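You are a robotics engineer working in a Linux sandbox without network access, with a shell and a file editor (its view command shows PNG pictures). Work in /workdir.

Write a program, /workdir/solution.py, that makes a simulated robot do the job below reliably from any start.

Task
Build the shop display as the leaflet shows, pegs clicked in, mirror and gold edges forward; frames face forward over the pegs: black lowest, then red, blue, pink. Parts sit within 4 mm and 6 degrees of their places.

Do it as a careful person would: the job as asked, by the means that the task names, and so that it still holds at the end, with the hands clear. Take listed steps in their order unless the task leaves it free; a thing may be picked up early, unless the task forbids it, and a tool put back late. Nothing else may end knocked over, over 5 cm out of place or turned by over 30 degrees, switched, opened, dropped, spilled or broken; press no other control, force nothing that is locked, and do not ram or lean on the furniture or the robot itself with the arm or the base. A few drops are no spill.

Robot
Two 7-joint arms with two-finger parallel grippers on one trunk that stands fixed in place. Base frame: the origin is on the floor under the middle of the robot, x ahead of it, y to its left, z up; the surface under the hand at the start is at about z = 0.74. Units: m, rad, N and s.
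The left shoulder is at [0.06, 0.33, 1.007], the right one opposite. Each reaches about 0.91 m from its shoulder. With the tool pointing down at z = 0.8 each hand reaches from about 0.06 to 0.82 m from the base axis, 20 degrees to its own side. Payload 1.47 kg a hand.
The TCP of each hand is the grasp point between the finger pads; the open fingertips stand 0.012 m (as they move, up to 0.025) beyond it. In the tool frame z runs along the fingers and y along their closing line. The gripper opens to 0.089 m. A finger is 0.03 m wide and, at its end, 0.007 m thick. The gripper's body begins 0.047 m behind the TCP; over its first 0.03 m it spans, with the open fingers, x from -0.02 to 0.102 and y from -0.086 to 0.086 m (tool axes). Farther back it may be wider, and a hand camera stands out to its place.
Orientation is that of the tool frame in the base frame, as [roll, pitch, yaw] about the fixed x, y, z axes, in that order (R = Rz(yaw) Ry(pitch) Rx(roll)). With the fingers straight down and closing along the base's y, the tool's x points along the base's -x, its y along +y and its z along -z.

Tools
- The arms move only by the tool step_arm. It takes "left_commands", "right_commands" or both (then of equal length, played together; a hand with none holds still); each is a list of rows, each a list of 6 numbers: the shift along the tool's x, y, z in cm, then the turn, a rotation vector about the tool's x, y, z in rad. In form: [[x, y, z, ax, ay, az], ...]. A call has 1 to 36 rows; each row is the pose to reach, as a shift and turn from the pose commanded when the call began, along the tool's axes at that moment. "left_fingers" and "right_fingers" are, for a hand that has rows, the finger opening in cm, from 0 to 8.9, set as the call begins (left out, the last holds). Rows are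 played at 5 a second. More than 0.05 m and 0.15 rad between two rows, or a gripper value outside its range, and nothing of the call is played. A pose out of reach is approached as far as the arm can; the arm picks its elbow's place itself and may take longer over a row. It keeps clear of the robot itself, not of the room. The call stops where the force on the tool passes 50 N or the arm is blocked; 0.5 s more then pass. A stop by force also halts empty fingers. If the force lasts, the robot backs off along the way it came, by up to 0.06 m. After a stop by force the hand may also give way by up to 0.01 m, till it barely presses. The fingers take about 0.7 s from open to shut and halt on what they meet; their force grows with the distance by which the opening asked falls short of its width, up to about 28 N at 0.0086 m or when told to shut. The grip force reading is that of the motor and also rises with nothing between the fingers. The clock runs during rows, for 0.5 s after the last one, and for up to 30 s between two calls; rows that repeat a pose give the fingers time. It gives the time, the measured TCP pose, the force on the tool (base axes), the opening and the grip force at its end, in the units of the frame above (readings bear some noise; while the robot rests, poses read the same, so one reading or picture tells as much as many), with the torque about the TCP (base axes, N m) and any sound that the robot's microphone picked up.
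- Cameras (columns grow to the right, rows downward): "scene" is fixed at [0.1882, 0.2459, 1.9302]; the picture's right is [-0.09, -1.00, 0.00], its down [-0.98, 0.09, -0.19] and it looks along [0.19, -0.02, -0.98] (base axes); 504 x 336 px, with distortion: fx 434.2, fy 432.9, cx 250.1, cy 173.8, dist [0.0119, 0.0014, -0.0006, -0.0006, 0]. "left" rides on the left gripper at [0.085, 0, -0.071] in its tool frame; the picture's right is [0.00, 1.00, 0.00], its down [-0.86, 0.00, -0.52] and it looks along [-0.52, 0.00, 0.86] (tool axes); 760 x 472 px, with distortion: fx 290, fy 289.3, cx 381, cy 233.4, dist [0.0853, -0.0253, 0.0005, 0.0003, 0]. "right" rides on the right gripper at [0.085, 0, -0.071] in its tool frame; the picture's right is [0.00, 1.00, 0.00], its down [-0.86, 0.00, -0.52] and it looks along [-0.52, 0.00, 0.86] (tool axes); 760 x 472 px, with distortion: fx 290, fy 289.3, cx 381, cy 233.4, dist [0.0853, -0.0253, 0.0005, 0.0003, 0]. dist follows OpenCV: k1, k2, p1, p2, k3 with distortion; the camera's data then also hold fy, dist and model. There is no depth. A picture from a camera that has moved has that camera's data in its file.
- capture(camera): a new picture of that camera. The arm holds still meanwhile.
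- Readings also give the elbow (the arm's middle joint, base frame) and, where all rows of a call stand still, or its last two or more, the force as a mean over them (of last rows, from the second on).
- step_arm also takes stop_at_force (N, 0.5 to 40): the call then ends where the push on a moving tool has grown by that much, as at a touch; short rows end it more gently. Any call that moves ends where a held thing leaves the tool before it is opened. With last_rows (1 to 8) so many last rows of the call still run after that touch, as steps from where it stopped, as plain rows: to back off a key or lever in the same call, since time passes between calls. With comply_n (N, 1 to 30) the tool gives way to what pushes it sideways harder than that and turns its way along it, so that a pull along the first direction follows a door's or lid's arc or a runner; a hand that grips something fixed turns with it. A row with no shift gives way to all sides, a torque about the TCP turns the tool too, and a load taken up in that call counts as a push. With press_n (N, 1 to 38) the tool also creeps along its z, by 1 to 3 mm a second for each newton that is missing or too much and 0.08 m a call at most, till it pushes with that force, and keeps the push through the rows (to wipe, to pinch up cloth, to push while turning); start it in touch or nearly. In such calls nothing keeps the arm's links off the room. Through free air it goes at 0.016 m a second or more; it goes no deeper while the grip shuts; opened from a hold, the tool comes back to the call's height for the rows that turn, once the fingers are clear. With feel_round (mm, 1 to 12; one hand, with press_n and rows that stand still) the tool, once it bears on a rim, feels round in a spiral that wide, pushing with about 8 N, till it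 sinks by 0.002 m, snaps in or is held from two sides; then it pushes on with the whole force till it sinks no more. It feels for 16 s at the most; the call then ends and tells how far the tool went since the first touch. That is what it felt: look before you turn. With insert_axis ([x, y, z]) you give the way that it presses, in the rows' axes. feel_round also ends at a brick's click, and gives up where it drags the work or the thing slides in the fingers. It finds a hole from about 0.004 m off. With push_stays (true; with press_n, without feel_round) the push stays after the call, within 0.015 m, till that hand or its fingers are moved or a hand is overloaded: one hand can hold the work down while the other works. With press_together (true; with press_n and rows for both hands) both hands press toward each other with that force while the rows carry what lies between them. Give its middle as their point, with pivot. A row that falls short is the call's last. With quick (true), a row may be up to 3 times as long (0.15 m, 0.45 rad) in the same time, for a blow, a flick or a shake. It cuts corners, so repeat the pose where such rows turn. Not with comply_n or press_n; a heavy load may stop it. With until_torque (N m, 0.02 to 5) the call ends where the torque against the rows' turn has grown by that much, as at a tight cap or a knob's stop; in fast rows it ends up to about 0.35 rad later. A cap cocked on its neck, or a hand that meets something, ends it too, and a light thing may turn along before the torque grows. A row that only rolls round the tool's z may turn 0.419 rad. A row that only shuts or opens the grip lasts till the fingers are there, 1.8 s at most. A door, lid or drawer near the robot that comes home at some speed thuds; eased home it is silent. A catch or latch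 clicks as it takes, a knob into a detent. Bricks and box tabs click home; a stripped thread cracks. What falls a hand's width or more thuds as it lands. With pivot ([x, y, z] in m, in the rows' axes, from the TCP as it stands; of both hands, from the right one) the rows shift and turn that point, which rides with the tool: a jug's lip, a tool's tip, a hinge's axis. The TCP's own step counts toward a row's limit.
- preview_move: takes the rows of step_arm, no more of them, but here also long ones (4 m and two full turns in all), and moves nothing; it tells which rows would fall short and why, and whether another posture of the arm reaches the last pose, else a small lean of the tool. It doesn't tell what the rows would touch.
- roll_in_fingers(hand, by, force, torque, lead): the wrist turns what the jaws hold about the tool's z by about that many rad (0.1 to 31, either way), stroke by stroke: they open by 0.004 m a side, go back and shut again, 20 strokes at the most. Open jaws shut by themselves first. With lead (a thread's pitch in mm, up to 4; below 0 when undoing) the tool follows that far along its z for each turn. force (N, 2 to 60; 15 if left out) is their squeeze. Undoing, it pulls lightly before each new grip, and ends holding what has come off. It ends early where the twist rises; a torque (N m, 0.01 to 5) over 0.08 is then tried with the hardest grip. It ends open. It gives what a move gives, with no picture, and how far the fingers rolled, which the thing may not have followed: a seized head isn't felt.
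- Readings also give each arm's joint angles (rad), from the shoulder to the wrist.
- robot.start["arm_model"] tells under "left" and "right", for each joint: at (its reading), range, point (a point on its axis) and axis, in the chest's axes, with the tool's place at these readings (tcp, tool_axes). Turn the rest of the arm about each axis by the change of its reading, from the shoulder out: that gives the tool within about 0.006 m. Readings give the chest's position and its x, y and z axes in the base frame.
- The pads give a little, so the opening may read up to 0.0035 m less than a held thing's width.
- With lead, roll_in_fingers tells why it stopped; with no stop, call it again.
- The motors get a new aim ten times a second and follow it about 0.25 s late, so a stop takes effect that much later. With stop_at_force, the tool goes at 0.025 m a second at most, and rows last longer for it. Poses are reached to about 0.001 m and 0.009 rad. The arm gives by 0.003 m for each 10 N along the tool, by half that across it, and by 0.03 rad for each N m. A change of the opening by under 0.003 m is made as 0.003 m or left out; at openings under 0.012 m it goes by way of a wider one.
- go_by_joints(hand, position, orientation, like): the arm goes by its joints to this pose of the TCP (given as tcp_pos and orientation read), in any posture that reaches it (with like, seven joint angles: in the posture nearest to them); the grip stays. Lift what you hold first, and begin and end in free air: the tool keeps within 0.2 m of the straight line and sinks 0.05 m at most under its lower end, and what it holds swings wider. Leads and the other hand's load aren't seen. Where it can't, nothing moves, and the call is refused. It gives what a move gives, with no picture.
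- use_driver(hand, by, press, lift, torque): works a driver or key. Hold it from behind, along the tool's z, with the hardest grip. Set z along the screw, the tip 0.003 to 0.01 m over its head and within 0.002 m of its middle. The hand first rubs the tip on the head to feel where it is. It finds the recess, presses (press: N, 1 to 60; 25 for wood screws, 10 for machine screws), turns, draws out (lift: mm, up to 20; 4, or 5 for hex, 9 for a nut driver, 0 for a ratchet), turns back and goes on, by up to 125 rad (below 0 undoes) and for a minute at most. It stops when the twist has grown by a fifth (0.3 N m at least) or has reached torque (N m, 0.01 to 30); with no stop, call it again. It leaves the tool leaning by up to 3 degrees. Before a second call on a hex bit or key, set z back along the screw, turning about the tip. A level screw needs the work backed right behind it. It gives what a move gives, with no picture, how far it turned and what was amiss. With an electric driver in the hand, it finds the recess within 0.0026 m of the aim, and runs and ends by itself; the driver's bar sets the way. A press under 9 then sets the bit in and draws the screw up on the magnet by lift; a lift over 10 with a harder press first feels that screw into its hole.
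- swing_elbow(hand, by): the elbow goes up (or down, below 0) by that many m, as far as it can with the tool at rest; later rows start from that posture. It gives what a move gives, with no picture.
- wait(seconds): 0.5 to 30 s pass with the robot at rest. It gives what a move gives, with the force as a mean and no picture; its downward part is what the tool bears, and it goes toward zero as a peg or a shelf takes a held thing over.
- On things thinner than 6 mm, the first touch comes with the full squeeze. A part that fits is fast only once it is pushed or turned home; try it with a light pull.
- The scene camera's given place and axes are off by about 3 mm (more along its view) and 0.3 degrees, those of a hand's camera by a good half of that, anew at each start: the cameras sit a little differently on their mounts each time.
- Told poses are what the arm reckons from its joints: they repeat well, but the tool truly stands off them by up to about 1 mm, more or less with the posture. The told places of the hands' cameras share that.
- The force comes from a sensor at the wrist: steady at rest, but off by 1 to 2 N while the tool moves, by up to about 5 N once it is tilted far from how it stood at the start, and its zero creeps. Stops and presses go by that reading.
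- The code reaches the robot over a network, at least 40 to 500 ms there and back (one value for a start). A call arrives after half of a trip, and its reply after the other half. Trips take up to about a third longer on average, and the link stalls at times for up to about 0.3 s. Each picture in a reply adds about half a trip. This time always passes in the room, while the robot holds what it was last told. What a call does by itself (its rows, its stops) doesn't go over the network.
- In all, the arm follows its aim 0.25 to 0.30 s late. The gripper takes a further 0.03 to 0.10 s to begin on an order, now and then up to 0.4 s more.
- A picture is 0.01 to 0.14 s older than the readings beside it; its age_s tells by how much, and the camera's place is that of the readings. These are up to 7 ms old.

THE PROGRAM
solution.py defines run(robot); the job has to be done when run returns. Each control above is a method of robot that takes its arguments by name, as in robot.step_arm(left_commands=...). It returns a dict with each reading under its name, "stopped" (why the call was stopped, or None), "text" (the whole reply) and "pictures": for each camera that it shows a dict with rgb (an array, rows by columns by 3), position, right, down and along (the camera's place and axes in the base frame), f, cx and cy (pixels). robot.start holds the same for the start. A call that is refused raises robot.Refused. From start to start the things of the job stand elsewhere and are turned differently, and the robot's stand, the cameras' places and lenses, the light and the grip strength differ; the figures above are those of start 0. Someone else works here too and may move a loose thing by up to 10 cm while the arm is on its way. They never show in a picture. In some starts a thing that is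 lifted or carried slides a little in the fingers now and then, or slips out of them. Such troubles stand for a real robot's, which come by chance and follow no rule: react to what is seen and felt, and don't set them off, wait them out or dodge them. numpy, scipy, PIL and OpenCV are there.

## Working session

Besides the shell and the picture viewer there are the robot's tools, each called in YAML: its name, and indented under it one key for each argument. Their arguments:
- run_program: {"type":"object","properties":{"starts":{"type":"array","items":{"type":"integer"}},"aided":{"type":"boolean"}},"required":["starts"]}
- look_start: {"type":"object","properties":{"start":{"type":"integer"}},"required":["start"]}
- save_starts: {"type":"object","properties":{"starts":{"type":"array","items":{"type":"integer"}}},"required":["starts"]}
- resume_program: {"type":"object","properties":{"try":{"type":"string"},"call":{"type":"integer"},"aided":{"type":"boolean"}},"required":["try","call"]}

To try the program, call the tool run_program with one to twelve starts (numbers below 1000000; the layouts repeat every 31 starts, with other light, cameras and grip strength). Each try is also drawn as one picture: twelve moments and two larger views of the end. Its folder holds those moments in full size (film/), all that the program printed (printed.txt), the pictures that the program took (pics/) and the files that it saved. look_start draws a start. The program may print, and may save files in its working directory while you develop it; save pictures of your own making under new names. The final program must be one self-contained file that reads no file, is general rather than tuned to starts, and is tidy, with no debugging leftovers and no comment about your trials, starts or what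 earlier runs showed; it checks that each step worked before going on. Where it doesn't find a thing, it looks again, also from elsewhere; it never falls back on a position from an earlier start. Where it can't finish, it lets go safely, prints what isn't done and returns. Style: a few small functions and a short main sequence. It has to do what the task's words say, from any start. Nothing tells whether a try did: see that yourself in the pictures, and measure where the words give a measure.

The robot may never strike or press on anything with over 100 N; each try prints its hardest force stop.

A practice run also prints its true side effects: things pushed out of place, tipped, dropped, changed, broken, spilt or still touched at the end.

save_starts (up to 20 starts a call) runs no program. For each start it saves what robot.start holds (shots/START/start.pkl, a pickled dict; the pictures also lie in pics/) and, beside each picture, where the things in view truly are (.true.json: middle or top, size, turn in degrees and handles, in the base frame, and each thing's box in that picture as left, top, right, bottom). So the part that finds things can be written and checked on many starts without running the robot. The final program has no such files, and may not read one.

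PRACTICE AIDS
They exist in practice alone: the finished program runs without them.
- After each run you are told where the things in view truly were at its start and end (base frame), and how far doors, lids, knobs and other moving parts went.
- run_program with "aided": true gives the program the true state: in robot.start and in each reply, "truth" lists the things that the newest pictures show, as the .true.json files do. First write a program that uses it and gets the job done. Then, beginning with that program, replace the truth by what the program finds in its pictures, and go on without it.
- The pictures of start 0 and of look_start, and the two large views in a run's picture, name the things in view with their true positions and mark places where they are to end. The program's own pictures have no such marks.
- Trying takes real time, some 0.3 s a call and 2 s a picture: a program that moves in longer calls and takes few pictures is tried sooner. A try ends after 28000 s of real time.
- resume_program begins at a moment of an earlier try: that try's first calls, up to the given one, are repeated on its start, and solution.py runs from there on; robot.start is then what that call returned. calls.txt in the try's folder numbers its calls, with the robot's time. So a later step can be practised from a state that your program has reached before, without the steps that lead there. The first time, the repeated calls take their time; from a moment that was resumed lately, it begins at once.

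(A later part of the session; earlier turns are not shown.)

run_program:
  starts: [140,127,125,129,132,134,136,142,144,150,151,153]
  aided: false

```text
start 140: the program ran to its end; ended at 2307 s after 861 calls; force stops 0; side effects: none; picture: runs/034_start140/film.png
truly, at the start (base frame, m): display plinth middle [0.724, 0.166, 0.75], turned -92.0 degrees; stepped side panel middle [0.664, 0.353, 0.819], turned -1.0 degrees; stepped side panel middle [0.664, 0.305, 0.819], turned -1.0 degrees; display shelf middle [0.603, 0.489, 0.754], turned -64.0 degrees; display frame middle [0.63, -0.118, 0.763], turned 0.0 degrees; display shelf middle [0.673, 0.524, 0.754], turned -64.0 degrees; display frame middle [0.518, -0.18, 0.763], turned -97.0 degrees; display shelf middle [0.743, 0.558, 0.754], turned -64.0 degrees; display frame middle [0.816, -0.203, 0.763], turned -62.0 degrees; display shelf middle [0.813, 0.593, 0.754], turned -64.0 degrees; display frame middle [0.674, -0.217, 0.763], turned -91.0 degrees; mirror panel middle [0.699, 0.013, 0.8], turned 0.0 degrees; header sign middle [0.699, -0.023, 0.766], turned 0.0 degrees; name plate middle [0.699, -0.059, 0.763], turned 0.0 degrees; nose peg middle [0.56, -0.211, 0.746], turned 1.0 degrees; nose peg middle [0.451, -0.164, 0.746], turned -37.0 degrees
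truly, at the end (base frame, m): display plinth middle [0.669, 0.168, 0.75], turned -101.0 degrees; stepped side panel middle [0.694, 0.243, 0.823], turned -11.0 degrees; stepped side panel middle [0.663, 0.09, 0.823], turned -11.0 degrees; display shelf middle [0.594, 0.184, 0.784], turned -102.0 degrees; display frame middle [0.612, -0.008, 0.763], turned -20.0 degrees; display shelf middle [0.642, 0.174, 0.812], turned -102.0 degrees; display frame middle [0.518, -0.18, 0.763], turned -97.0 degrees; display shelf middle [0.691, 0.164, 0.84], turned -102.0 degrees; display frame middle [0.816, -0.203, 0.763], turned -62.0 degrees; display shelf middle [0.74, 0.154, 0.868], turned -102.0 degrees; display frame middle [0.674, -0.217, 0.763], turned -91.0 degrees; mirror panel middle [0.776, 0.147, 0.92], turned -102.0 degrees; header sign middle [0.776, 0.146, 0.984], turned 78.0 degrees; name plate middle [0.556, 0.192, 0.767], turned -102.0 degrees; nose peg middle [0.68, 0.166, 0.849], turned -37.0 degrees; nose peg middle [0.583, 0.186, 0.793], turned 32.0 degrees
the peg slipped out of the fingers
the peg is not where it was
the black frame slipped out of the fingers
the black frame is nowhere to be seen
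the black frame is nowhere to be seen
the black frame is nowhere to be seen
the black frame is nowhere to be seen
the black frame is nowhere to be seen
time limit
clock 2307 calls 861 cpu 459

start 127: the program ran to its end; ended at 1623 s after 518 calls; force stops 0; side effects: none; picture: runs/034_start127/film.png
truly, at the start (base frame, m): display plinth middle [0.71, 0.147, 0.75], turned -92.0 degrees; stepped side panel middle [0.678, 0.336, 0.819], turned -4.0 degrees; stepped side panel middle [0.675, 0.288, 0.819], turned -4.0 degrees; display shelf middle [0.489, 0.512, 0.754], turned -99.0 degrees; display frame middle [0.445, -0.13, 0.763], turned -68.0 degrees; display shelf middle [0.566, 0.501, 0.754], turned -99.0 degrees; display frame middle [0.523, -0.231, 0.763], turned -91.0 degrees; display shelf middle [0.644, 0.489, 0.754], turned -99.0 degrees; display frame middle [0.856, -0.095, 0.763], turned -97.0 degrees; display shelf middle [0.721, 0.477, 0.754], turned -99.0 degrees; display frame middle [0.573, -0.204, 0.763], turned -106.0 degrees; mirror panel middle [0.694, -0.02, 0.8], turned 2.0 degrees; header sign middle [0.651, -0.243, 0.76], turned 76.0 degrees; name plate middle [0.696, -0.092, 0.763], turned 2.0 degrees; nose peg middle [0.892, 0.12, 0.746], turned -93.0 degrees; nose peg middle [0.513, 0.258, 0.746], turned -48.0 degrees
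truly, at the end (base frame, m): display plinth middle [0.598, 0.126, 0.75], turned -92.0 degrees; stepped side panel middle [0.61, 0.204, 0.823], turned -2.0 degrees; stepped side panel middle [0.604, 0.048, 0.823], turned -2.0 degrees; display shelf middle [0.521, 0.129, 0.784], turned -92.0 degrees; display frame middle [0.511, 0.129, 0.81], turned -92.0 degrees; display shelf middle [0.57, 0.127, 0.812], turned -92.0 degrees; display frame middle [0.562, 0.128, 0.838], turned -92.0 degrees; display shelf middle [0.62, 0.125, 0.84], turned -92.0 degrees; display frame middle [0.613, 0.126, 0.866], turned -93.0 degrees; display shelf middle [0.67, 0.123, 0.868], turned -92.0 degrees; display frame middle [0.663, 0.124, 0.894], turned -92.0 degrees; mirror panel middle [0.707, 0.122, 0.92], turned -92.0 degrees; header sign middle [0.707, 0.121, 0.984], turned 88.0 degrees; name plate middle [0.482, 0.13, 0.767], turned -92.0 degrees; nose peg middle [0.85, -0.018, 0.747], turned 162.0 degrees; nose peg middle [0.51, 0.129, 0.793], turned -34.0 degrees
the peg is not where it was
the peg slipped out of the fingers
the hands can not get at the peg
the hands can not get at the peg
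the hands can not get at the peg
the hands can not get at the peg
the hands can not get at the peg
the hands can not get at the peg
the hands can not get at the peg
the hands can not get at the peg
the hands can not get at the peg
GAVE UP peg
not done: peg
clock 1623 calls 518 cpu 515

start 125: the program ran to its end; ended at 1022 s after 473 calls; force stops 0; side effects: none; picture: runs/034_start125/film.png
truly, at the start (base frame, m): display plinth middle [0.479, 0.133, 0.75], turned -95.0 degrees; stepped side panel middle [0.608, 0.356, 0.819], turned 6.0 degrees; stepped side panel middle [0.613, 0.308, 0.819], turned 6.0 degrees; display shelf middle [0.463, 0.567, 0.754], turned -103.0 degrees; display frame middle [0.521, -0.322, 0.763], turned -173.0 degrees; display shelf middle [0.539, 0.55, 0.754], turned -103.0 degrees; display frame middle [0.38, -0.242, 0.763], turned -85.0 degrees; display shelf middle [0.616, 0.533, 0.754], turned -103.0 degrees; display frame middle [0.65, -0.215, 0.763], turned -79.0 degrees; display shelf middle [0.692, 0.516, 0.754], turned -103.0 degrees; display frame middle [0.432, -0.194, 0.763], turned -91.0 degrees; mirror panel middle [0.595, -0.004, 0.8], turned 0.0 degrees; header sign middle [0.716, 0.16, 0.76], turned -146.0 degrees; name plate middle [0.595, -0.076, 0.763], turned 0.0 degrees; nose peg middle [0.556, -0.161, 0.746], turned 142.0 degrees; nose peg middle [0.499, -0.117, 0.746], turned 2.0 degrees
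truly, at the end (base frame, m): display plinth middle [0.479, 0.133, 0.75], turned -95.0 degrees; stepped side panel middle [0.481, 0.054, 0.823], turned -5.0 degrees; stepped side panel middle [0.495, 0.21, 0.823], turned -5.0 degrees; display shelf middle [0.402, 0.14, 0.784], turned -95.0 degrees; display frame middle [0.394, 0.141, 0.81], turned -95.0 degrees; display shelf middle [0.451, 0.136, 0.812], turned -95.0 degrees; display frame middle [0.444, 0.136, 0.838], turned -95.0 degrees; display shelf middle [0.501, 0.131, 0.84], turned -95.0 degrees; display frame middle [0.493, 0.131, 0.866], turned -95.0 degrees; display shelf middle [0.551, 0.127, 0.868], turned -95.0 degrees; display frame middle [0.543, 0.128, 0.894], turned -95.0 degrees; mirror panel middle [0.588, 0.123, 0.92], turned -95.0 degrees; header sign middle [0.588, 0.123, 0.984], turned -95.0 degrees; name plate middle [0.363, 0.144, 0.767], turned -95.0 degrees; nose peg middle [0.49, 0.132, 0.849], turned 172.0 degrees; nose peg middle [0.44, 0.137, 0.821], turned 115.0 degrees
the display is built
clock 1022 calls 473 cpu 64

start 129: the program ran to its end; ended at 1085 s after 500 calls; force stops 0; side effects: none; picture: runs/034_start129/film.png
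truly, at the start (base frame, m): display plinth middle [0.582, 0.201, 0.75], turned -90.0 degrees; stepped side panel middle [0.584, 0.386, 0.819], turned 3.0 degrees; stepped side panel middle [0.587, 0.338, 0.819], turned 3.0 degrees; display shelf middle [0.511, 0.616, 0.754], turned -105.0 degrees; display frame middle [0.548, -0.174, 0.763], turned 82.0 degrees; display shelf middle [0.586, 0.595, 0.754], turned -105.0 degrees; display frame middle [0.376, -0.157, 0.763], turned -107.0 degrees; display shelf middle [0.661, 0.574, 0.754], turned -105.0 degrees; display frame middle [0.68, -0.189, 0.763], turned -108.0 degrees; display shelf middle [0.736, 0.554, 0.754], turned -105.0 degrees; display frame middle [0.506, -0.152, 0.763], turned -93.0 degrees; mirror panel middle [0.579, 0.023, 0.8], turned -1.0 degrees; header sign middle [0.744, 0.006, 0.76], turned -103.0 degrees; name plate middle [0.578, -0.049, 0.763], turned -1.0 degrees; nose peg middle [0.616, -0.092, 0.746], turned -155.0 degrees; nose peg middle [0.683, 0.066, 0.746], turned 80.0 degrees
truly, at the end (base frame, m): display plinth middle [0.582, 0.201, 0.75], turned -90.0 degrees; stepped side panel middle [0.591, 0.123, 0.823], turned 0.0 degrees; stepped side panel middle [0.591, 0.279, 0.823], turned 0.0 degrees; display shelf middle [0.505, 0.2, 0.784], turned -90.0 degrees; display frame middle [0.497, 0.2, 0.81], turned -90.0 degrees; display shelf middle [0.554, 0.201, 0.812], turned -90.0 degrees; display frame middle [0.546, 0.202, 0.838], turned -90.0 degrees; display shelf middle [0.604, 0.201, 0.84], turned -90.0 degrees; display frame middle [0.595, 0.202, 0.866], turned -89.0 degrees; display shelf middle [0.654, 0.201, 0.868], turned -90.0 degrees; display frame middle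 [0.646, 0.201, 0.894], turned -90.0 degrees; mirror panel middle [0.691, 0.201, 0.92], turned -90.0 degrees; header sign middle [0.691, 0.201, 0.984], turned 90.0 degrees; name plate middle [0.466, 0.201, 0.767], turned -90.0 degrees; nose peg middle [0.593, 0.201, 0.849], turned 60.0 degrees; nose peg middle [0.643, 0.201, 0.877], turned 146.0 degrees
truly, parts that move: left temple turns from 8 (shut) to 90 (open) degrees: 8 at the start, 8 to 8 on the way, 8 at the end; right temple turns from 0 (shut) to 90 (open) degrees: 0 at the start, 0 to 0 on the way, 0 at the end
the side panel is not where it was
the peg is not where it was
the peg is not where it was
the display is built
clock 1085 calls 500 cpu 86

start 132: the program ran to its end; ended at 2301 s after 898 calls; force stops 0; side effects: wj mirror on the floor; picture: runs/034_start132/film.png
truly, at the start (base frame, m): display plinth middle [0.637, 0.11, 0.75], turned -92.0 degrees; stepped side panel middle [0.629, 0.315, 0.819], turned 1.0 degrees; stepped side panel middle [0.63, 0.267, 0.819], turned 1.0 degrees; display shelf middle [0.519, 0.459, 0.754], turned -75.0 degrees; display frame middle [0.502, -0.34, 0.763], turned 91.0 degrees; display shelf middle [0.594, 0.479, 0.754], turned -75.0 degrees; display frame middle [0.438, -0.27, 0.763], turned -76.0 degrees; display shelf middle [0.67, 0.498, 0.754], turned -75.0 degrees; display frame middle [0.646, -0.253, 0.763], turned -87.0 degrees; display shelf middle [0.745, 0.518, 0.754], turned -75.0 degrees; display frame middle [0.549, -0.239, 0.763], turned -86.0 degrees; mirror panel middle [0.636, -0.054, 0.8], turned 4.0 degrees; header sign middle [0.857, -0.101, 0.76], turned 113.0 degrees; name plate middle [0.64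, -0.126, 0.763], turned 4.0 degrees; nose peg middle [0.408, 0.135, 0.746], turned -75.0 degrees; nose peg middle [0.601, -0.253, 0.746], turned -171.0 degrees
truly, at the end (base frame, m): display plinth middle [0.614, 0.112, 0.75], turned -93.0 degrees; stepped side panel middle [0.619, 0.034, 0.823], turned -3.0 degrees; stepped side panel middle [0.627, 0.19, 0.823], turned -3.0 degrees; display shelf middle [0.536, 0.117, 0.784], turned -93.0 degrees; display frame middle [0.502, -0.34, 0.763], turned 91.0 degrees; display shelf middle [0.586, 0.114, 0.812], turned -93.0 degrees; display frame middle [0.438, -0.27, 0.763], turned -76.0 degrees; display shelf middle [0.636, 0.111, 0.84], turned -93.0 degrees; display frame middle [0.646, -0.253, 0.763], turned -87.0 degrees; display shelf middle [0.687, 0.108, 0.868], turned -93.0 degrees; display frame middle [0.549, -0.239, 0.763], turned -86.0 degrees; mirror panel middle [0.295, 0.043, 0.002], turned 92.0 degrees; header sign middle [0.857, -0.101, 0.76], turned 113.0 degrees; name plate middle [0.64, -0.126, 0.763], turned 3.0 degrees; nose peg middle [0.525, 0.117, 0.793], turned 74.0 degrees; nose peg middle [0.625, 0.112, 0.849], turned 96.0 degrees
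the side panel does not go into its place
the side panel does not sit right
the mirror does not go into its place
the left hand found no way
the left hand found no way
the mirror is not where it was
the mirror is not where it was
the mirror does not go into its place
the mirror is not where it was
the mirror is nowhere to be seen
the mirror is nowhere to be seen
time limit
clock 2301 calls 898 cpu 221

start 134: the program ran to its end; ended at 1167 s after 509 calls; force stops 0; side effects: none; picture: runs/034_start134/film.png
truly, at the start (base frame, m): display plinth middle [0.604, 0.257, 0.75], turned -84.0 degrees; stepped side panel middle [0.614, 0.462, 0.819], turned -4.0 degrees; stepped side panel middle [0.61, 0.414, 0.819], turned -4.0 degrees; display shelf middle [0.446, 0.618, 0.754], turned -87.0 degrees; display frame middle [0.6, -0.111, 0.763], turned -106.0 degrees; display shelf middle [0.524, 0.623, 0.754], turned -87.0 degrees; display frame middle [0.45, -0.104, 0.763], turned -111.0 degrees; display shelf middle [0.602, 0.627, 0.754], turned -87.0 degrees; display frame middle [0.706, -0.088, 0.763], turned -94.0 degrees; display shelf middle [0.68, 0.631, 0.754], turned -87.0 degrees; display frame middle [0.526, -0.12, 0.763], turned -92.0 degrees; mirror panel middle [0.666, 0.092, 0.8], turned -3.0 degrees; header sign middle [0.861, -0.028, 0.76], turned -87.0 degrees; name plate middle [0.661, 0.021, 0.763], turned -3.0 degrees; nose peg middle [0.428, 0.27, 0.746], turned -106.0 degrees; nose peg middle [0.682, -0.189, 0.746], turned 25.0 degrees
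truly, at the end (base frame, m): display plinth middle [0.604, 0.257, 0.75], turned -84.0 degrees; stepped side panel middle [0.604, 0.336, 0.823], turned 6.0 degrees; stepped side panel middle [0.622, 0.181, 0.823], turned 6.0 degrees; display shelf middle [0.527, 0.249, 0.784], turned -83.0 degrees; display frame middle [0.519, 0.248, 0.81], turned -84.0 degrees; display shelf middle [0.576, 0.254, 0.812], turned -83.0 degrees; display frame middle [0.569, 0.252, 0.838], turned -84.0 degrees; display shelf middle [0.626, 0.26, 0.84], turned -83.0 degrees; display frame middle [0.618, 0.258, 0.866], turned -83.0 degrees; display shelf middle [0.676, 0.265, 0.868], turned -83.0 degrees; display frame middle [0.668, 0.266, 0.894], turned -83.0 degrees; mirror panel middle [0.712, 0.27, 0.92], turned -83.0 degrees; header sign middle [0.712, 0.27, 0.984], turned -83.0 degrees; name plate middle [0.489, 0.244, 0.767], turned -84.0 degrees; nose peg middle [0.516, 0.247, 0.793], turned 38.0 degrees; nose peg middle [0.615, 0.259, 0.849], turned 93.0 degrees
the display is built
clock 1166 calls 509 cpu 69

start 136: the program ran to its end; ended at 1078 s after 483 calls; force stops 0; side effects: none; picture: runs/034_start136/film.png
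truly, at the start (base frame, m): display plinth middle [0.651, 0.299, 0.75], turned -96.0 degrees; stepped side panel middle [0.689, 0.492, 0.819], turned 2.0 degrees; stepped side panel middle [0.69, 0.444, 0.819], turned 2.0 degrees; display shelf middle [0.486, 0.716, 0.754], turned -103.0 degrees; display frame middle [0.847, 0.035, 0.763], turned 149.0 degrees; display shelf middle [0.562, 0.698, 0.754], turned -103.0 degrees; display frame middle [0.463, -0.069, 0.763], turned -94.0 degrees; display shelf middle [0.638, 0.68, 0.754], turned -103.0 degrees; display frame middle [0.723, -0.027, 0.763], turned -90.0 degrees; display shelf middle [0.714, 0.662, 0.754], turned -103.0 degrees; display frame middle [0.656, -0.035, 0.763], turned -119.0 degrees; mirror panel middle [0.65, 0.15, 0.8], turned -1.0 degrees; header sign middle [0.582, -0.064, 0.76], turned 86.0 degrees; name plate middle [0.649, 0.078, 0.763], turned -1.0 degrees; nose peg middle [0.405, -0.059, 0.746], turned 154.0 degrees; nose peg middle [0.453, 0.349, 0.746], turned 135.0 degrees
truly, at the end (base frame, m): display plinth middle [0.613, 0.312, 0.75], turned -94.0 degrees; stepped side panel middle [0.616, 0.233, 0.823], turned -4.0 degrees; stepped side panel middle [0.628, 0.389, 0.823], turned -4.0 degrees; display shelf middle [0.536, 0.317, 0.784], turned -94.0 degrees; display frame middle [0.529, 0.319, 0.81], turned -95.0 degrees; display shelf middle [0.586, 0.314, 0.812], turned -94.0 degrees; display frame middle [0.578, 0.315, 0.838], turned -95.0 degrees; display shelf middle [0.635, 0.31, 0.84], turned -94.0 degrees; display frame middle [0.627, 0.31, 0.866], turned -94.0 degrees; display shelf middle [0.685, 0.306, 0.868], turned -94.0 degrees; display frame middle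 [0.677, 0.308, 0.894], turned -94.0 degrees; mirror panel middle [0.722, 0.303, 0.92], turned -94.0 degrees; header sign middle [0.722, 0.303, 0.984], turned -95.0 degrees; name plate middle [0.498, 0.32, 0.767], turned -94.0 degrees; nose peg middle [0.575, 0.315, 0.821], turned 145.0 degrees; nose peg middle [0.674, 0.307, 0.877], turned 103.0 degrees
the black frame does not sit right
the display is built
clock 1078 calls 483 cpu 101

start 142: the program ran to its end; ended at 1011 s after 460 calls; force stops 0; side effects: none; picture: runs/034_start142/film.png
truly, at the start (base frame, m): display plinth middle [0.563, 0.3, 0.75], turned -90.0 degrees; stepped side panel middle [0.584, 0.491, 0.819], turned 0.0 degrees; stepped side panel middle [0.583, 0.443, 0.819], turned 0.0 degrees; display shelf middle [0.485, 0.694, 0.754], turned -103.0 degrees; display frame middle [0.578, -0.113, 0.763], turned -118.0 degrees; display shelf middle [0.561, 0.676, 0.754], turned -103.0 degrees; display frame middle [0.429, -0.066, 0.763], turned -85.0 degrees; display shelf middle [0.636, 0.658, 0.754], turned -103.0 degrees; display frame middle [0.677, -0.085, 0.763], turned -96.0 degrees; display shelf middle [0.712, 0.64, 0.754], turned -103.0 degrees; display frame middle [0.51, -0.105, 0.763], turned -86.0 degrees; mirror panel middle [0.552, 0.161, 0.8], turned 3.0 degrees; header sign middle [0.739, 0.131, 0.76], turned 141.0 degrees; name plate middle [0.556, 0.09, 0.763], turned 3.0 degrees; nose peg middle [0.359, 0.398, 0.746], turned 82.0 degrees; nose peg middle [0.381, -0.094, 0.746], turned -163.0 degrees
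truly, at the end (base frame, m): display plinth middle [0.563, 0.3, 0.75], turned -90.0 degrees; stepped side panel middle [0.572, 0.378, 0.823], turned 0.0 degrees; stepped side panel middle [0.572, 0.222, 0.823], turned 0.0 degrees; display shelf middle [0.486, 0.3, 0.784], turned -90.0 degrees; display frame middle [0.478, 0.299, 0.81], turned -90.0 degrees; display shelf middle [0.536, 0.3, 0.812], turned -90.0 degrees; display frame middle [0.528, 0.301, 0.838], turned -90.0 degrees; display shelf middle [0.586, 0.3, 0.84], turned -90.0 degrees; display frame middle [0.578, 0.299, 0.866], turned -90.0 degrees; display shelf middle [0.636, 0.3, 0.868], turned -90.0 degrees; display frame middle [0.627, 0.302, 0.894], turned -90.0 degrees; mirror panel middle [0.672, 0.3, 0.92], turned -90.0 degrees; header sign middle [0.672, 0.3, 0.984], turned -90.0 degrees; name plate middle [0.447, 0.3, 0.767], turned -90.0 degrees; nose peg middle [0.625, 0.3, 0.877], turned -1.0 degrees; nose peg middle [0.525, 0.3, 0.821], turned 120.0 degrees
the peg is not where it was
the display is built
clock 1011 calls 460 cpu 63

start 144: the program ran to its end; ended at 1219 s after 573 calls; force stops 0; side effects: none; picture: runs/034_start144/film.png
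truly, at the start (base frame, m): display plinth middle [0.636, 0.283, 0.75], turned -94.0 degrees; stepped side panel middle [0.71, 0.496, 0.819], turned 5.0 degrees; stepped side panel middle [0.714, 0.448, 0.819], turned 5.0 degrees; display shelf middle [0.533, 0.672, 0.754], turned -89.0 degrees; display frame middle [0.412, -0.068, 0.763], turned -88.0 degrees; display shelf middle [0.611, 0.674, 0.754], turned -89.0 degrees; display frame middle [0.494, -0.08, 0.763], turned -94.0 degrees; display shelf middle [0.689, 0.676, 0.754], turned -89.0 degrees; display frame middle [0.624, -0.065, 0.763], turned -92.0 degrees; display shelf middle [0.767, 0.678, 0.754], turned -89.0 degrees; display frame middle [0.553, -0.108, 0.763], turned -68.0 degrees; mirror panel middle [0.636, 0.139, 0.8], turned 5.0 degrees; header sign middle [0.639, 0.103, 0.766], turned 5.0 degrees; name plate middle [0.642, 0.067, 0.763], turned 5.0 degrees; nose peg middle [0.846, 0.137, 0.746], turned -32.0 degrees; nose peg middle [0.666, -0.126, 0.746], turned -76.0 degrees
truly, at the end (base frame, m): display plinth middle [0.614, 0.278, 0.75], turned -91.0 degrees; stepped side panel middle [0.622, 0.2, 0.823], turned -1.0 degrees; stepped side panel middle [0.624, 0.356, 0.823], turned -1.0 degrees; display shelf middle [0.537, 0.279, 0.784], turned -91.0 degrees; display frame middle [0.528, 0.28, 0.81], turned -91.0 degrees; display shelf middle [0.586, 0.278, 0.812], turned -91.0 degrees; display frame middle [0.579, 0.279, 0.838], turned -92.0 degrees; display shelf middle [0.636, 0.277, 0.84], turned -91.0 degrees; display frame middle [0.628, 0.277, 0.866], turned -91.0 degrees; display shelf middle [0.686, 0.277, 0.868], turned -91.0 degrees; display frame middle [0.678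, 0.278, 0.894], turned -91.0 degrees; mirror panel middle [0.723, 0.276, 0.92], turned -91.0 degrees; header sign middle [0.723, 0.276, 0.984], turned -91.0 degrees; name plate middle [0.498, 0.28, 0.767], turned -91.0 degrees; nose peg middle [0.675, 0.277, 0.877], turned 62.0 degrees; nose peg middle [0.625, 0.278, 0.849], turned 150.0 degrees
truly, parts that move: left temple turns from 8 (shut) to 90 (open) degrees: 8 at the start, 8 to 8 on the way, 8 at the end; right temple turns from 0 (shut) to 90 (open) degrees: 0 at the start, 0 to 0 on the way, 0 at the end
the peg is not where it was
the display is built
clock 1218 calls 573 cpu 107

start 150: the program ran to its end; ended at 1400 s after 601 calls; force stops 0; side effects: none; picture: runs/034_start150/film.png
truly, at the start (base frame, m): display plinth middle [0.563, 0.25, 0.75], turned -90.0 degrees; stepped side panel middle [0.654, 0.441, 0.819], turned 2.0 degrees; stepped side panel middle [0.656, 0.394, 0.819], turned 2.0 degrees; display shelf middle [0.497, 0.623, 0.754], turned -90.0 degrees; display frame middle [0.873, 0.136, 0.763], turned 93.0 degrees; display shelf middle [0.575, 0.623, 0.754], turned -90.0 degrees; display shelf middle [0.653, 0.623, 0.754], turned -90.0 degrees; display frame middle [0.663, -0.128, 0.763], turned -68.0 degrees; display shelf middle [0.731, 0.622, 0.754], turned -90.0 degrees; display frame middle [0.463, -0.118, 0.763], turned -86.0 degrees; mirror panel middle [0.595, 0.102, 0.8], turned -3.0 degrees; header sign middle [0.405, 0.238, 0.76], turned -96.0 degrees; name plate middle [0.591, 0.03, 0.763], turned -3.0 degrees; nose peg middle [0.595, -0.039, 0.746], turned 12.0 degrees; nose peg middle [0.354, 0.152, 0.746], turned 6.0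 degrees; nose peg middle [0.406, 0.35, 0.746], turned 116.0 degrees
truly, at the end (base frame, m): display plinth middle [0.563, 0.25, 0.75], turned -90.0 degrees; stepped side panel middle [0.573, 0.172, 0.823], turned 0.0 degrees; stepped side panel middle [0.573, 0.328, 0.823], turned 0.0 degrees; display shelf middle [0.486, 0.25, 0.784], turned -90.0 degrees; display frame middle [0.478, 0.251, 0.81], turned -90.0 degrees; display shelf middle [0.536, 0.25, 0.812], turned -90.0 degrees; display frame middle [0.529, 0.249, 0.838], turned -92.0 degrees; display shelf middle [0.586, 0.25, 0.84], turned -90.0 degrees; display frame middle [0.579, 0.251, 0.866], turned -90.0 degrees; display shelf middle [0.636, 0.25, 0.868], turned -90.0 degrees; display frame middle [0.627, 0.252, 0.894], turned -90.0 degrees; mirror panel middle [0.673, 0.25, 0.92], turned -90.0 degrees; header sign middle [0.673, 0.25, 0.984], turned -90.0 degrees; name plate middle [0.447, 0.25, 0.767], turned -90.0 degrees; nose peg middle [0.575, 0.25, 0.849], turned 88.0 degrees; nose peg middle [0.625, 0.25, 0.877], turned 20.0 degrees
truly, parts that move: left temple turns from 8 (shut) to 90 (open) degrees: 8 at the start, 8 to 8 on the way, 8 at the end; right temple turns from 0 (shut) to 90 (open) degrees: 0 at the start, 0 to 0.1 on the way, 0.1 at the end; left temple turns from 8 (shut) to 90 (open) degrees: 8 at the start, 8 to 8 on the way, 8 at the end; left temple turns from 8 (shut) to 90 (open) degrees: 8 at the start, 8 to 8 on the way, 8 at the end; left temple turns from 8 (shut) to 90 (open) degrees: 8 at the start, 8 to 8 on the way, 8 at the end
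the peg does not go into its place
the peg is not where it was
the display is built
clock 1400 calls 601 cpu 90

start 151: the program ran to its end; ended at 1016 s after 447 calls; force stops 0; side effects: none; picture: runs/034_start151/film.png
truly, at the start (base frame, m): display plinth middle [0.518, 0.201, 0.75], turned -85.0 degrees; stepped side panel middle [0.532, 0.392, 0.819], turned -1.0 degrees; stepped side panel middle [0.531, 0.344, 0.819], turned -1.0 degrees; display shelf middle [0.431, 0.578, 0.754], turned -90.0 degrees; display frame middle [0.523, -0.123, 0.763], turned 81.0 degrees; display shelf middle [0.509, 0.578, 0.754], turned -90.0 degrees; display frame middle [0.335, -0.135, 0.763], turned -94.0 degrees; display shelf middle [0.587, 0.579, 0.754], turned -90.0 degrees; display frame middle [0.594, -0.15, 0.763], turned -97.0 degrees; display shelf middle [0.665, 0.579, 0.754], turned -90.0 degrees; display frame middle [0.464, -0.156, 0.763], turned -94.0 degrees; mirror panel middle [0.537, 0.054, 0.8], turned -2.0 degrees; header sign middle [0.767, 0.005, 0.76], turned 89.0 degrees; name plate middle [0.535, -0.018, 0.763], turned -2.0 degrees; nose peg middle [0.343, 0.21, 0.746], turned 10.0 degrees; nose peg middle [0.3, 0.162, 0.746], turned -172.0 degrees
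truly, at the end (base frame, m): display plinth middle [0.518, 0.201, 0.75], turned -85.0 degrees; stepped side panel middle [0.521, 0.279, 0.823], turned 5.0 degrees; stepped side panel middle [0.533, 0.124, 0.823], turned 5.0 degrees; display shelf middle [0.441, 0.195, 0.784], turned -86.0 degrees; display frame middle [0.433, 0.194, 0.81], turned -86.0 degrees; display shelf middle [0.49, 0.199, 0.812], turned -85.0 degrees; display frame middle [0.482, 0.198, 0.838], turned -86.0 degrees; display shelf middle [0.54, 0.203, 0.84], turned -85.0 degrees; display frame middle [0.533, 0.201, 0.866], turned -87.0 degrees; display shelf middle [0.59, 0.207, 0.868], turned -85.0 degrees; display frame middle [0.581, 0.207, 0.894], turned -85.0 degrees; mirror panel middle [0.626, 0.21, 0.92], turned -85.0 degrees; header sign middle [0.626, 0.209, 0.984], turned 95.0 degrees; name plate middle [0.402, 0.192, 0.767], turned -86.0 degrees; nose peg middle [0.529, 0.202, 0.849], turned 93.0 degrees; nose peg middle [0.43, 0.194, 0.793], turned 93.0 degrees
the peg is not where it was
the display is built
clock 1015 calls 447 cpu 64

start 153: the program ran to its end; ended at 1006 s after 458 calls; force stops 0; side effects: none; picture: runs/034_start153/film.png
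truly, at the start (base frame, m): display plinth middle [0.563, 0.2, 0.75], turned 87.0 degrees; stepped side panel middle [0.602, 0.394, 0.819], turned -6.0 degrees; stepped side panel middle [0.597, 0.346, 0.819], turned -6.0 degrees; display shelf middle [0.44, 0.611, 0.754], turned -107.0 degrees; display frame middle [0.483, -0.182, 0.763], turned -93.0 degrees; display shelf middle [0.515, 0.589, 0.754], turned -107.0 degrees; display frame middle [0.398, -0.191, 0.763], turned -96.0 degrees; display shelf middle [0.589, 0.566, 0.754], turned -107.0 degrees; display frame middle [0.581, -0.2, 0.763], turned -103.0 degrees; display shelf middle [0.664, 0.544, 0.754], turned -107.0 degrees; display frame middle [0.441, -0.156, 0.763], turned -95.0 degrees; mirror panel middle [0.561, 0.031, 0.8], turned -7.0 degrees; header sign middle [0.556, -0.005, 0.766], turned -7.0 degrees; name plate middle [0.551, -0.041, 0.763], turned -7.0 degrees; nose peg middle [0.397, 0.115, 0.746], turned -2.0 degrees; nose peg middle [0.344, 0.25, 0.746], turned 72.0 degrees
truly, at the end (base frame, m): display plinth middle [0.563, 0.2, 0.75], turned 87.0 degrees; stepped side panel middle [0.55, 0.123, 0.823], turned 177.0 degrees; stepped side panel middle [0.559, 0.278, 0.823], turned 177.0 degrees; display shelf middle [0.641, 0.196, 0.784], turned 87.0 degrees; display frame middle [0.65, 0.195, 0.81], turned 87.0 degrees; display shelf middle [0.591, 0.199, 0.812], turned 87.0 degrees; display frame middle [0.599, 0.197, 0.838], turned 87.0 degrees; display shelf middle [0.541, 0.202, 0.84], turned 87.0 degrees; display frame middle [0.55, 0.202, 0.866], turned 87.0 degrees; display shelf middle [0.491, 0.204, 0.868], turned 87.0 degrees; display frame middle [0.5, 0.203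, 0.894], turned 87.0 degrees; mirror panel middle [0.455, 0.206, 0.92], turned 87.0 degrees; header sign middle [0.455, 0.206, 0.984], turned 87.0 degrees; name plate middle [0.679, 0.194, 0.767], turned 87.0 degrees; nose peg middle [0.602, 0.198, 0.821], turned 146.0 degrees; nose peg middle [0.652, 0.195, 0.793], turned 85.0 degrees
the peg is not where it was
the display is built
clock 1006 calls 458 cpu 64
```

```bash
cd /workdir && cp -r src src_034 && cat dev/lg.py && for s in 132 140 127; do echo == $s; grep -nE 'TROUBLE|GAVE|dislodge|drag|draw|seek' runs/034_start$s/log.txt | cut -c1-200 | head -50; done
```

```text
import sys,re
# lg.py RUN from to : compact log
run=sys.argv[1]; a=int(sys.argv[2]) if len(sys.argv)>2 else 0; b=int(sys.argv[3]) if len(sys.argv)>3 else 10**9; deep=int(sys.argv[4]) if len(sys.argv)>4 else 99
out=[]
for l in open('/workdir/runs/'+run.replace('_','_start')+'/log.txt'):
    m=re.match(r'\s*(\d+) #(\d+)\s*?( *)(\S.*)',l[:].rstrip())
    if not m: out.append(l.rstrip()); continue
    t,c=int(m[1]),int(m[2]); s=m[4]; depth=len(l[12:])-len(l[12:].lstrip())
    if not a<=c<=b or depth>deep and 'TROUBLE' not in s: continue
    if s.startswith(('picture','seat_pose')): continue
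    s=re.sub(r' cpu 0\.\d','',s); s=re.sub(r' q\(.*\)','',s); s=re.sub(r'; the commanded pose.*','',s); s=re.sub(r'stopped in row (\d+) \(\w+ hand\):',r'STOP\1',s)
    s=s.replace('the force on the tool changed by as much as was asked','touch').replace('stop_at_force','saf').replace('refit share ','').replace('(0 0 0) yaw 0.0 tilt 0.0','').replace('est-true','e-t').replace('-0.0','0').replace('0.0 ','0 ')
    if out and (s.startswith('=') or m[4].startswith('refit') and re.search(r'\btrack',out[-1]) and 'moved' not in out[-1] or m[4].startswith('step') and re.match(r'\S+ +(move|close_on|let_go|feel_down)',out[-1])): out[-1]+=' '+s
    else: out.append(f'{c}'+' '*(1+depth)+s)
print('\n'.join(out))
== 132
444:   274 #104   TROUBLE the side panel does not go into its place
471:   297 #113   TROUBLE something is in the way of putting the side panel down
754:   450 #182   TROUBLE the side panel does not sit right
849:   491 #202  draw_display 
850:   491 #202   draw plinth@(637 111 751) (605 116 740) yaw -91.7 tilt 0.0
926:   566 #224   seek plinth@(615 112 751)
972:   606 #237   seek plinth@(614 112 752)
1018:   640 #250   seek plinth@(614 113 753)
2133:  1394 #566   TROUBLE the mirror does not go into its place
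2160:  1416 #575   TROUBLE something is in the way of putting the mirror down
2203:  1446 #590    TROUBLE the left hand found no way
2205:  1446 #590    TROUBLE the left hand found no way
2210:  1450 #591    TROUBLE the left hand found no way
2261:  1488 #608    TROUBLE the left hand found no way
2263:  1488 #608    TROUBLE the left hand found no way
2268:  1492 #609    TROUBLE the left hand found no way
2300:  1512 #619   TROUBLE the mirror is not where it was
2313:  1520 #621   TROUBLE the mirror is not where it was
2724:  1800 #715   TROUBLE the mirror does not go into its place
2765:  1837 #729   TROUBLE the mirror is not where it was
2767:  1837 #729 seek mirror@(434 60 800)
3061:  2045 #802  TROUBLE the mirror is nowhere to be seen
3064:  2045 #802 seek mirror@(434 60 800)
3315:  2198 #862  TROUBLE the mirror is nowhere to be seen
3318:  2198 #862 seek mirror@(434 60 800)
== 140
282:   135 #58   draw_display 
283:   135 #58    draw dish@(534 239 747) (506 243 740) yaw 79.3 tilt 0.0
313:   166 #68   draw_display 
314:   166 #68    draw plinth@(724 168 749) (663 167 740) yaw -100.9 tilt 0.0
609:   309 #133  dislodge shelf@(811 593 754)
612:   309 #133   drag shelf@(811 593 754)
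624:   337 #140 seek shelf@(714 545 755)
772:   419 #176    TROUBLE the peg slipped out of the fingers
774:   419 #176 seek peg@(486 -162 747)
929:   545 #227   TROUBLE the peg is not where it was
931:   545 #227 seek peg@(505 157 746)
1662:  1069 #448    TROUBLE the black frame slipped out of the fingers
1664:  1069 #448 seek black frame@(622 30 777)
1955:  1285 #519  TROUBLE the black frame is nowhere to be seen
1958:  1285 #519 seek black frame@(622 30 777)
2267:  1501 #595  TROUBLE the black frame is nowhere to be seen
2270:  1501 #595 seek black frame@(622 30 777)
2562:  1712 #661  TROUBLE the black frame is nowhere to be seen
2565:  1712 #661 seek black frame@(622 30 777)
2896:  1943 #740  TROUBLE the black frame is nowhere to be seen
2899:  1943 #740 seek black frame@(622 30 777)
3204:  2162 #815  TROUBLE the black frame is nowhere to be seen
3207:  2162 #815 seek black frame@(622 30 777)
== 127
144:   116 #35      TROUBLE the peg is not where it was
169:   154 #44       TROUBLE the peg slipped out of the fingers
171:   154 #44   seek peg@(840 -16 746)
398:   274 #90   draw_display 
399:   274 #90    draw plinth@(711 147 750) (588 124 740) yaw -89.9 tilt 0.0
776:   447 #173  dislodge peg@(850 -18 747)
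781:   447 #173   drag peg@(850 -18 747)
783:   447 #173   TROUBLE the hands can not get at the peg
785:   447 #173 seek peg@(850 -18 747)
829:   509 #182  dislodge peg@(850 -19 746)
834:   509 #182   drag peg@(850 -19 746)
836:   509 #182   TROUBLE the hands can not get at the peg
838:   509 #182 seek peg@(850 -19 746)
1184:   854 #306  dislodge peg@(850 -18 747)
1189:   854 #306   drag peg@(850 -18 747)
1191:   854 #306   TROUBLE the hands can not get at the peg
1193:   854 #306 seek peg@(850 -18 747)
1239:   911 #316  dislodge peg@(850 -18 746)
1244:   911 #316   drag peg@(850 -18 746)
1246:   911 #316   TROUBLE the hands can not get at the peg
1248:   911 #316 seek peg@(850 -18 746)
1290:   966 #324  dislodge peg@(850 -17 746)
1295:   966 #324   drag peg@(850 -17 746)
1297:   966 #324   TROUBLE the hands can not get at the peg
1299:   966 #324 seek peg@(850 -17 746)
1343:  1024 #333  dislodge peg@(850 -18 746)
1348:  1024 #333   drag peg@(850 -18 746)
1350:  1024 #333   TROUBLE the hands can not get at the peg
1352:  1024 #333 seek peg@(850 -18 746)
1398:  1084 #343  dislodge peg@(850 -18 746)
1403:  1084 #343   drag peg@(850 -18 746)
1405:  1084 #343   TROUBLE the hands can not get at the peg
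1407:  1084 #343 seek peg@(850 -18 746)
1455:  1149 #354  dislodge peg@(850 -18 746)
1460:  1149 #354   drag peg@(850 -18 746)
1462:  1149 #354   TROUBLE the hands can not get at the peg
1464:  1149 #354 seek peg@(850 -18 746)
1508:  1205 #363  dislodge peg@(851 -19 746)
1513:  1205 #363   drag peg@(851 -19 746)
1515:  1205 #363   TROUBLE the hands can not get at the peg
1517:  1205 #363 seek peg@(851 -19 746)
1558:  1260 #372 GAVE UP peg
```

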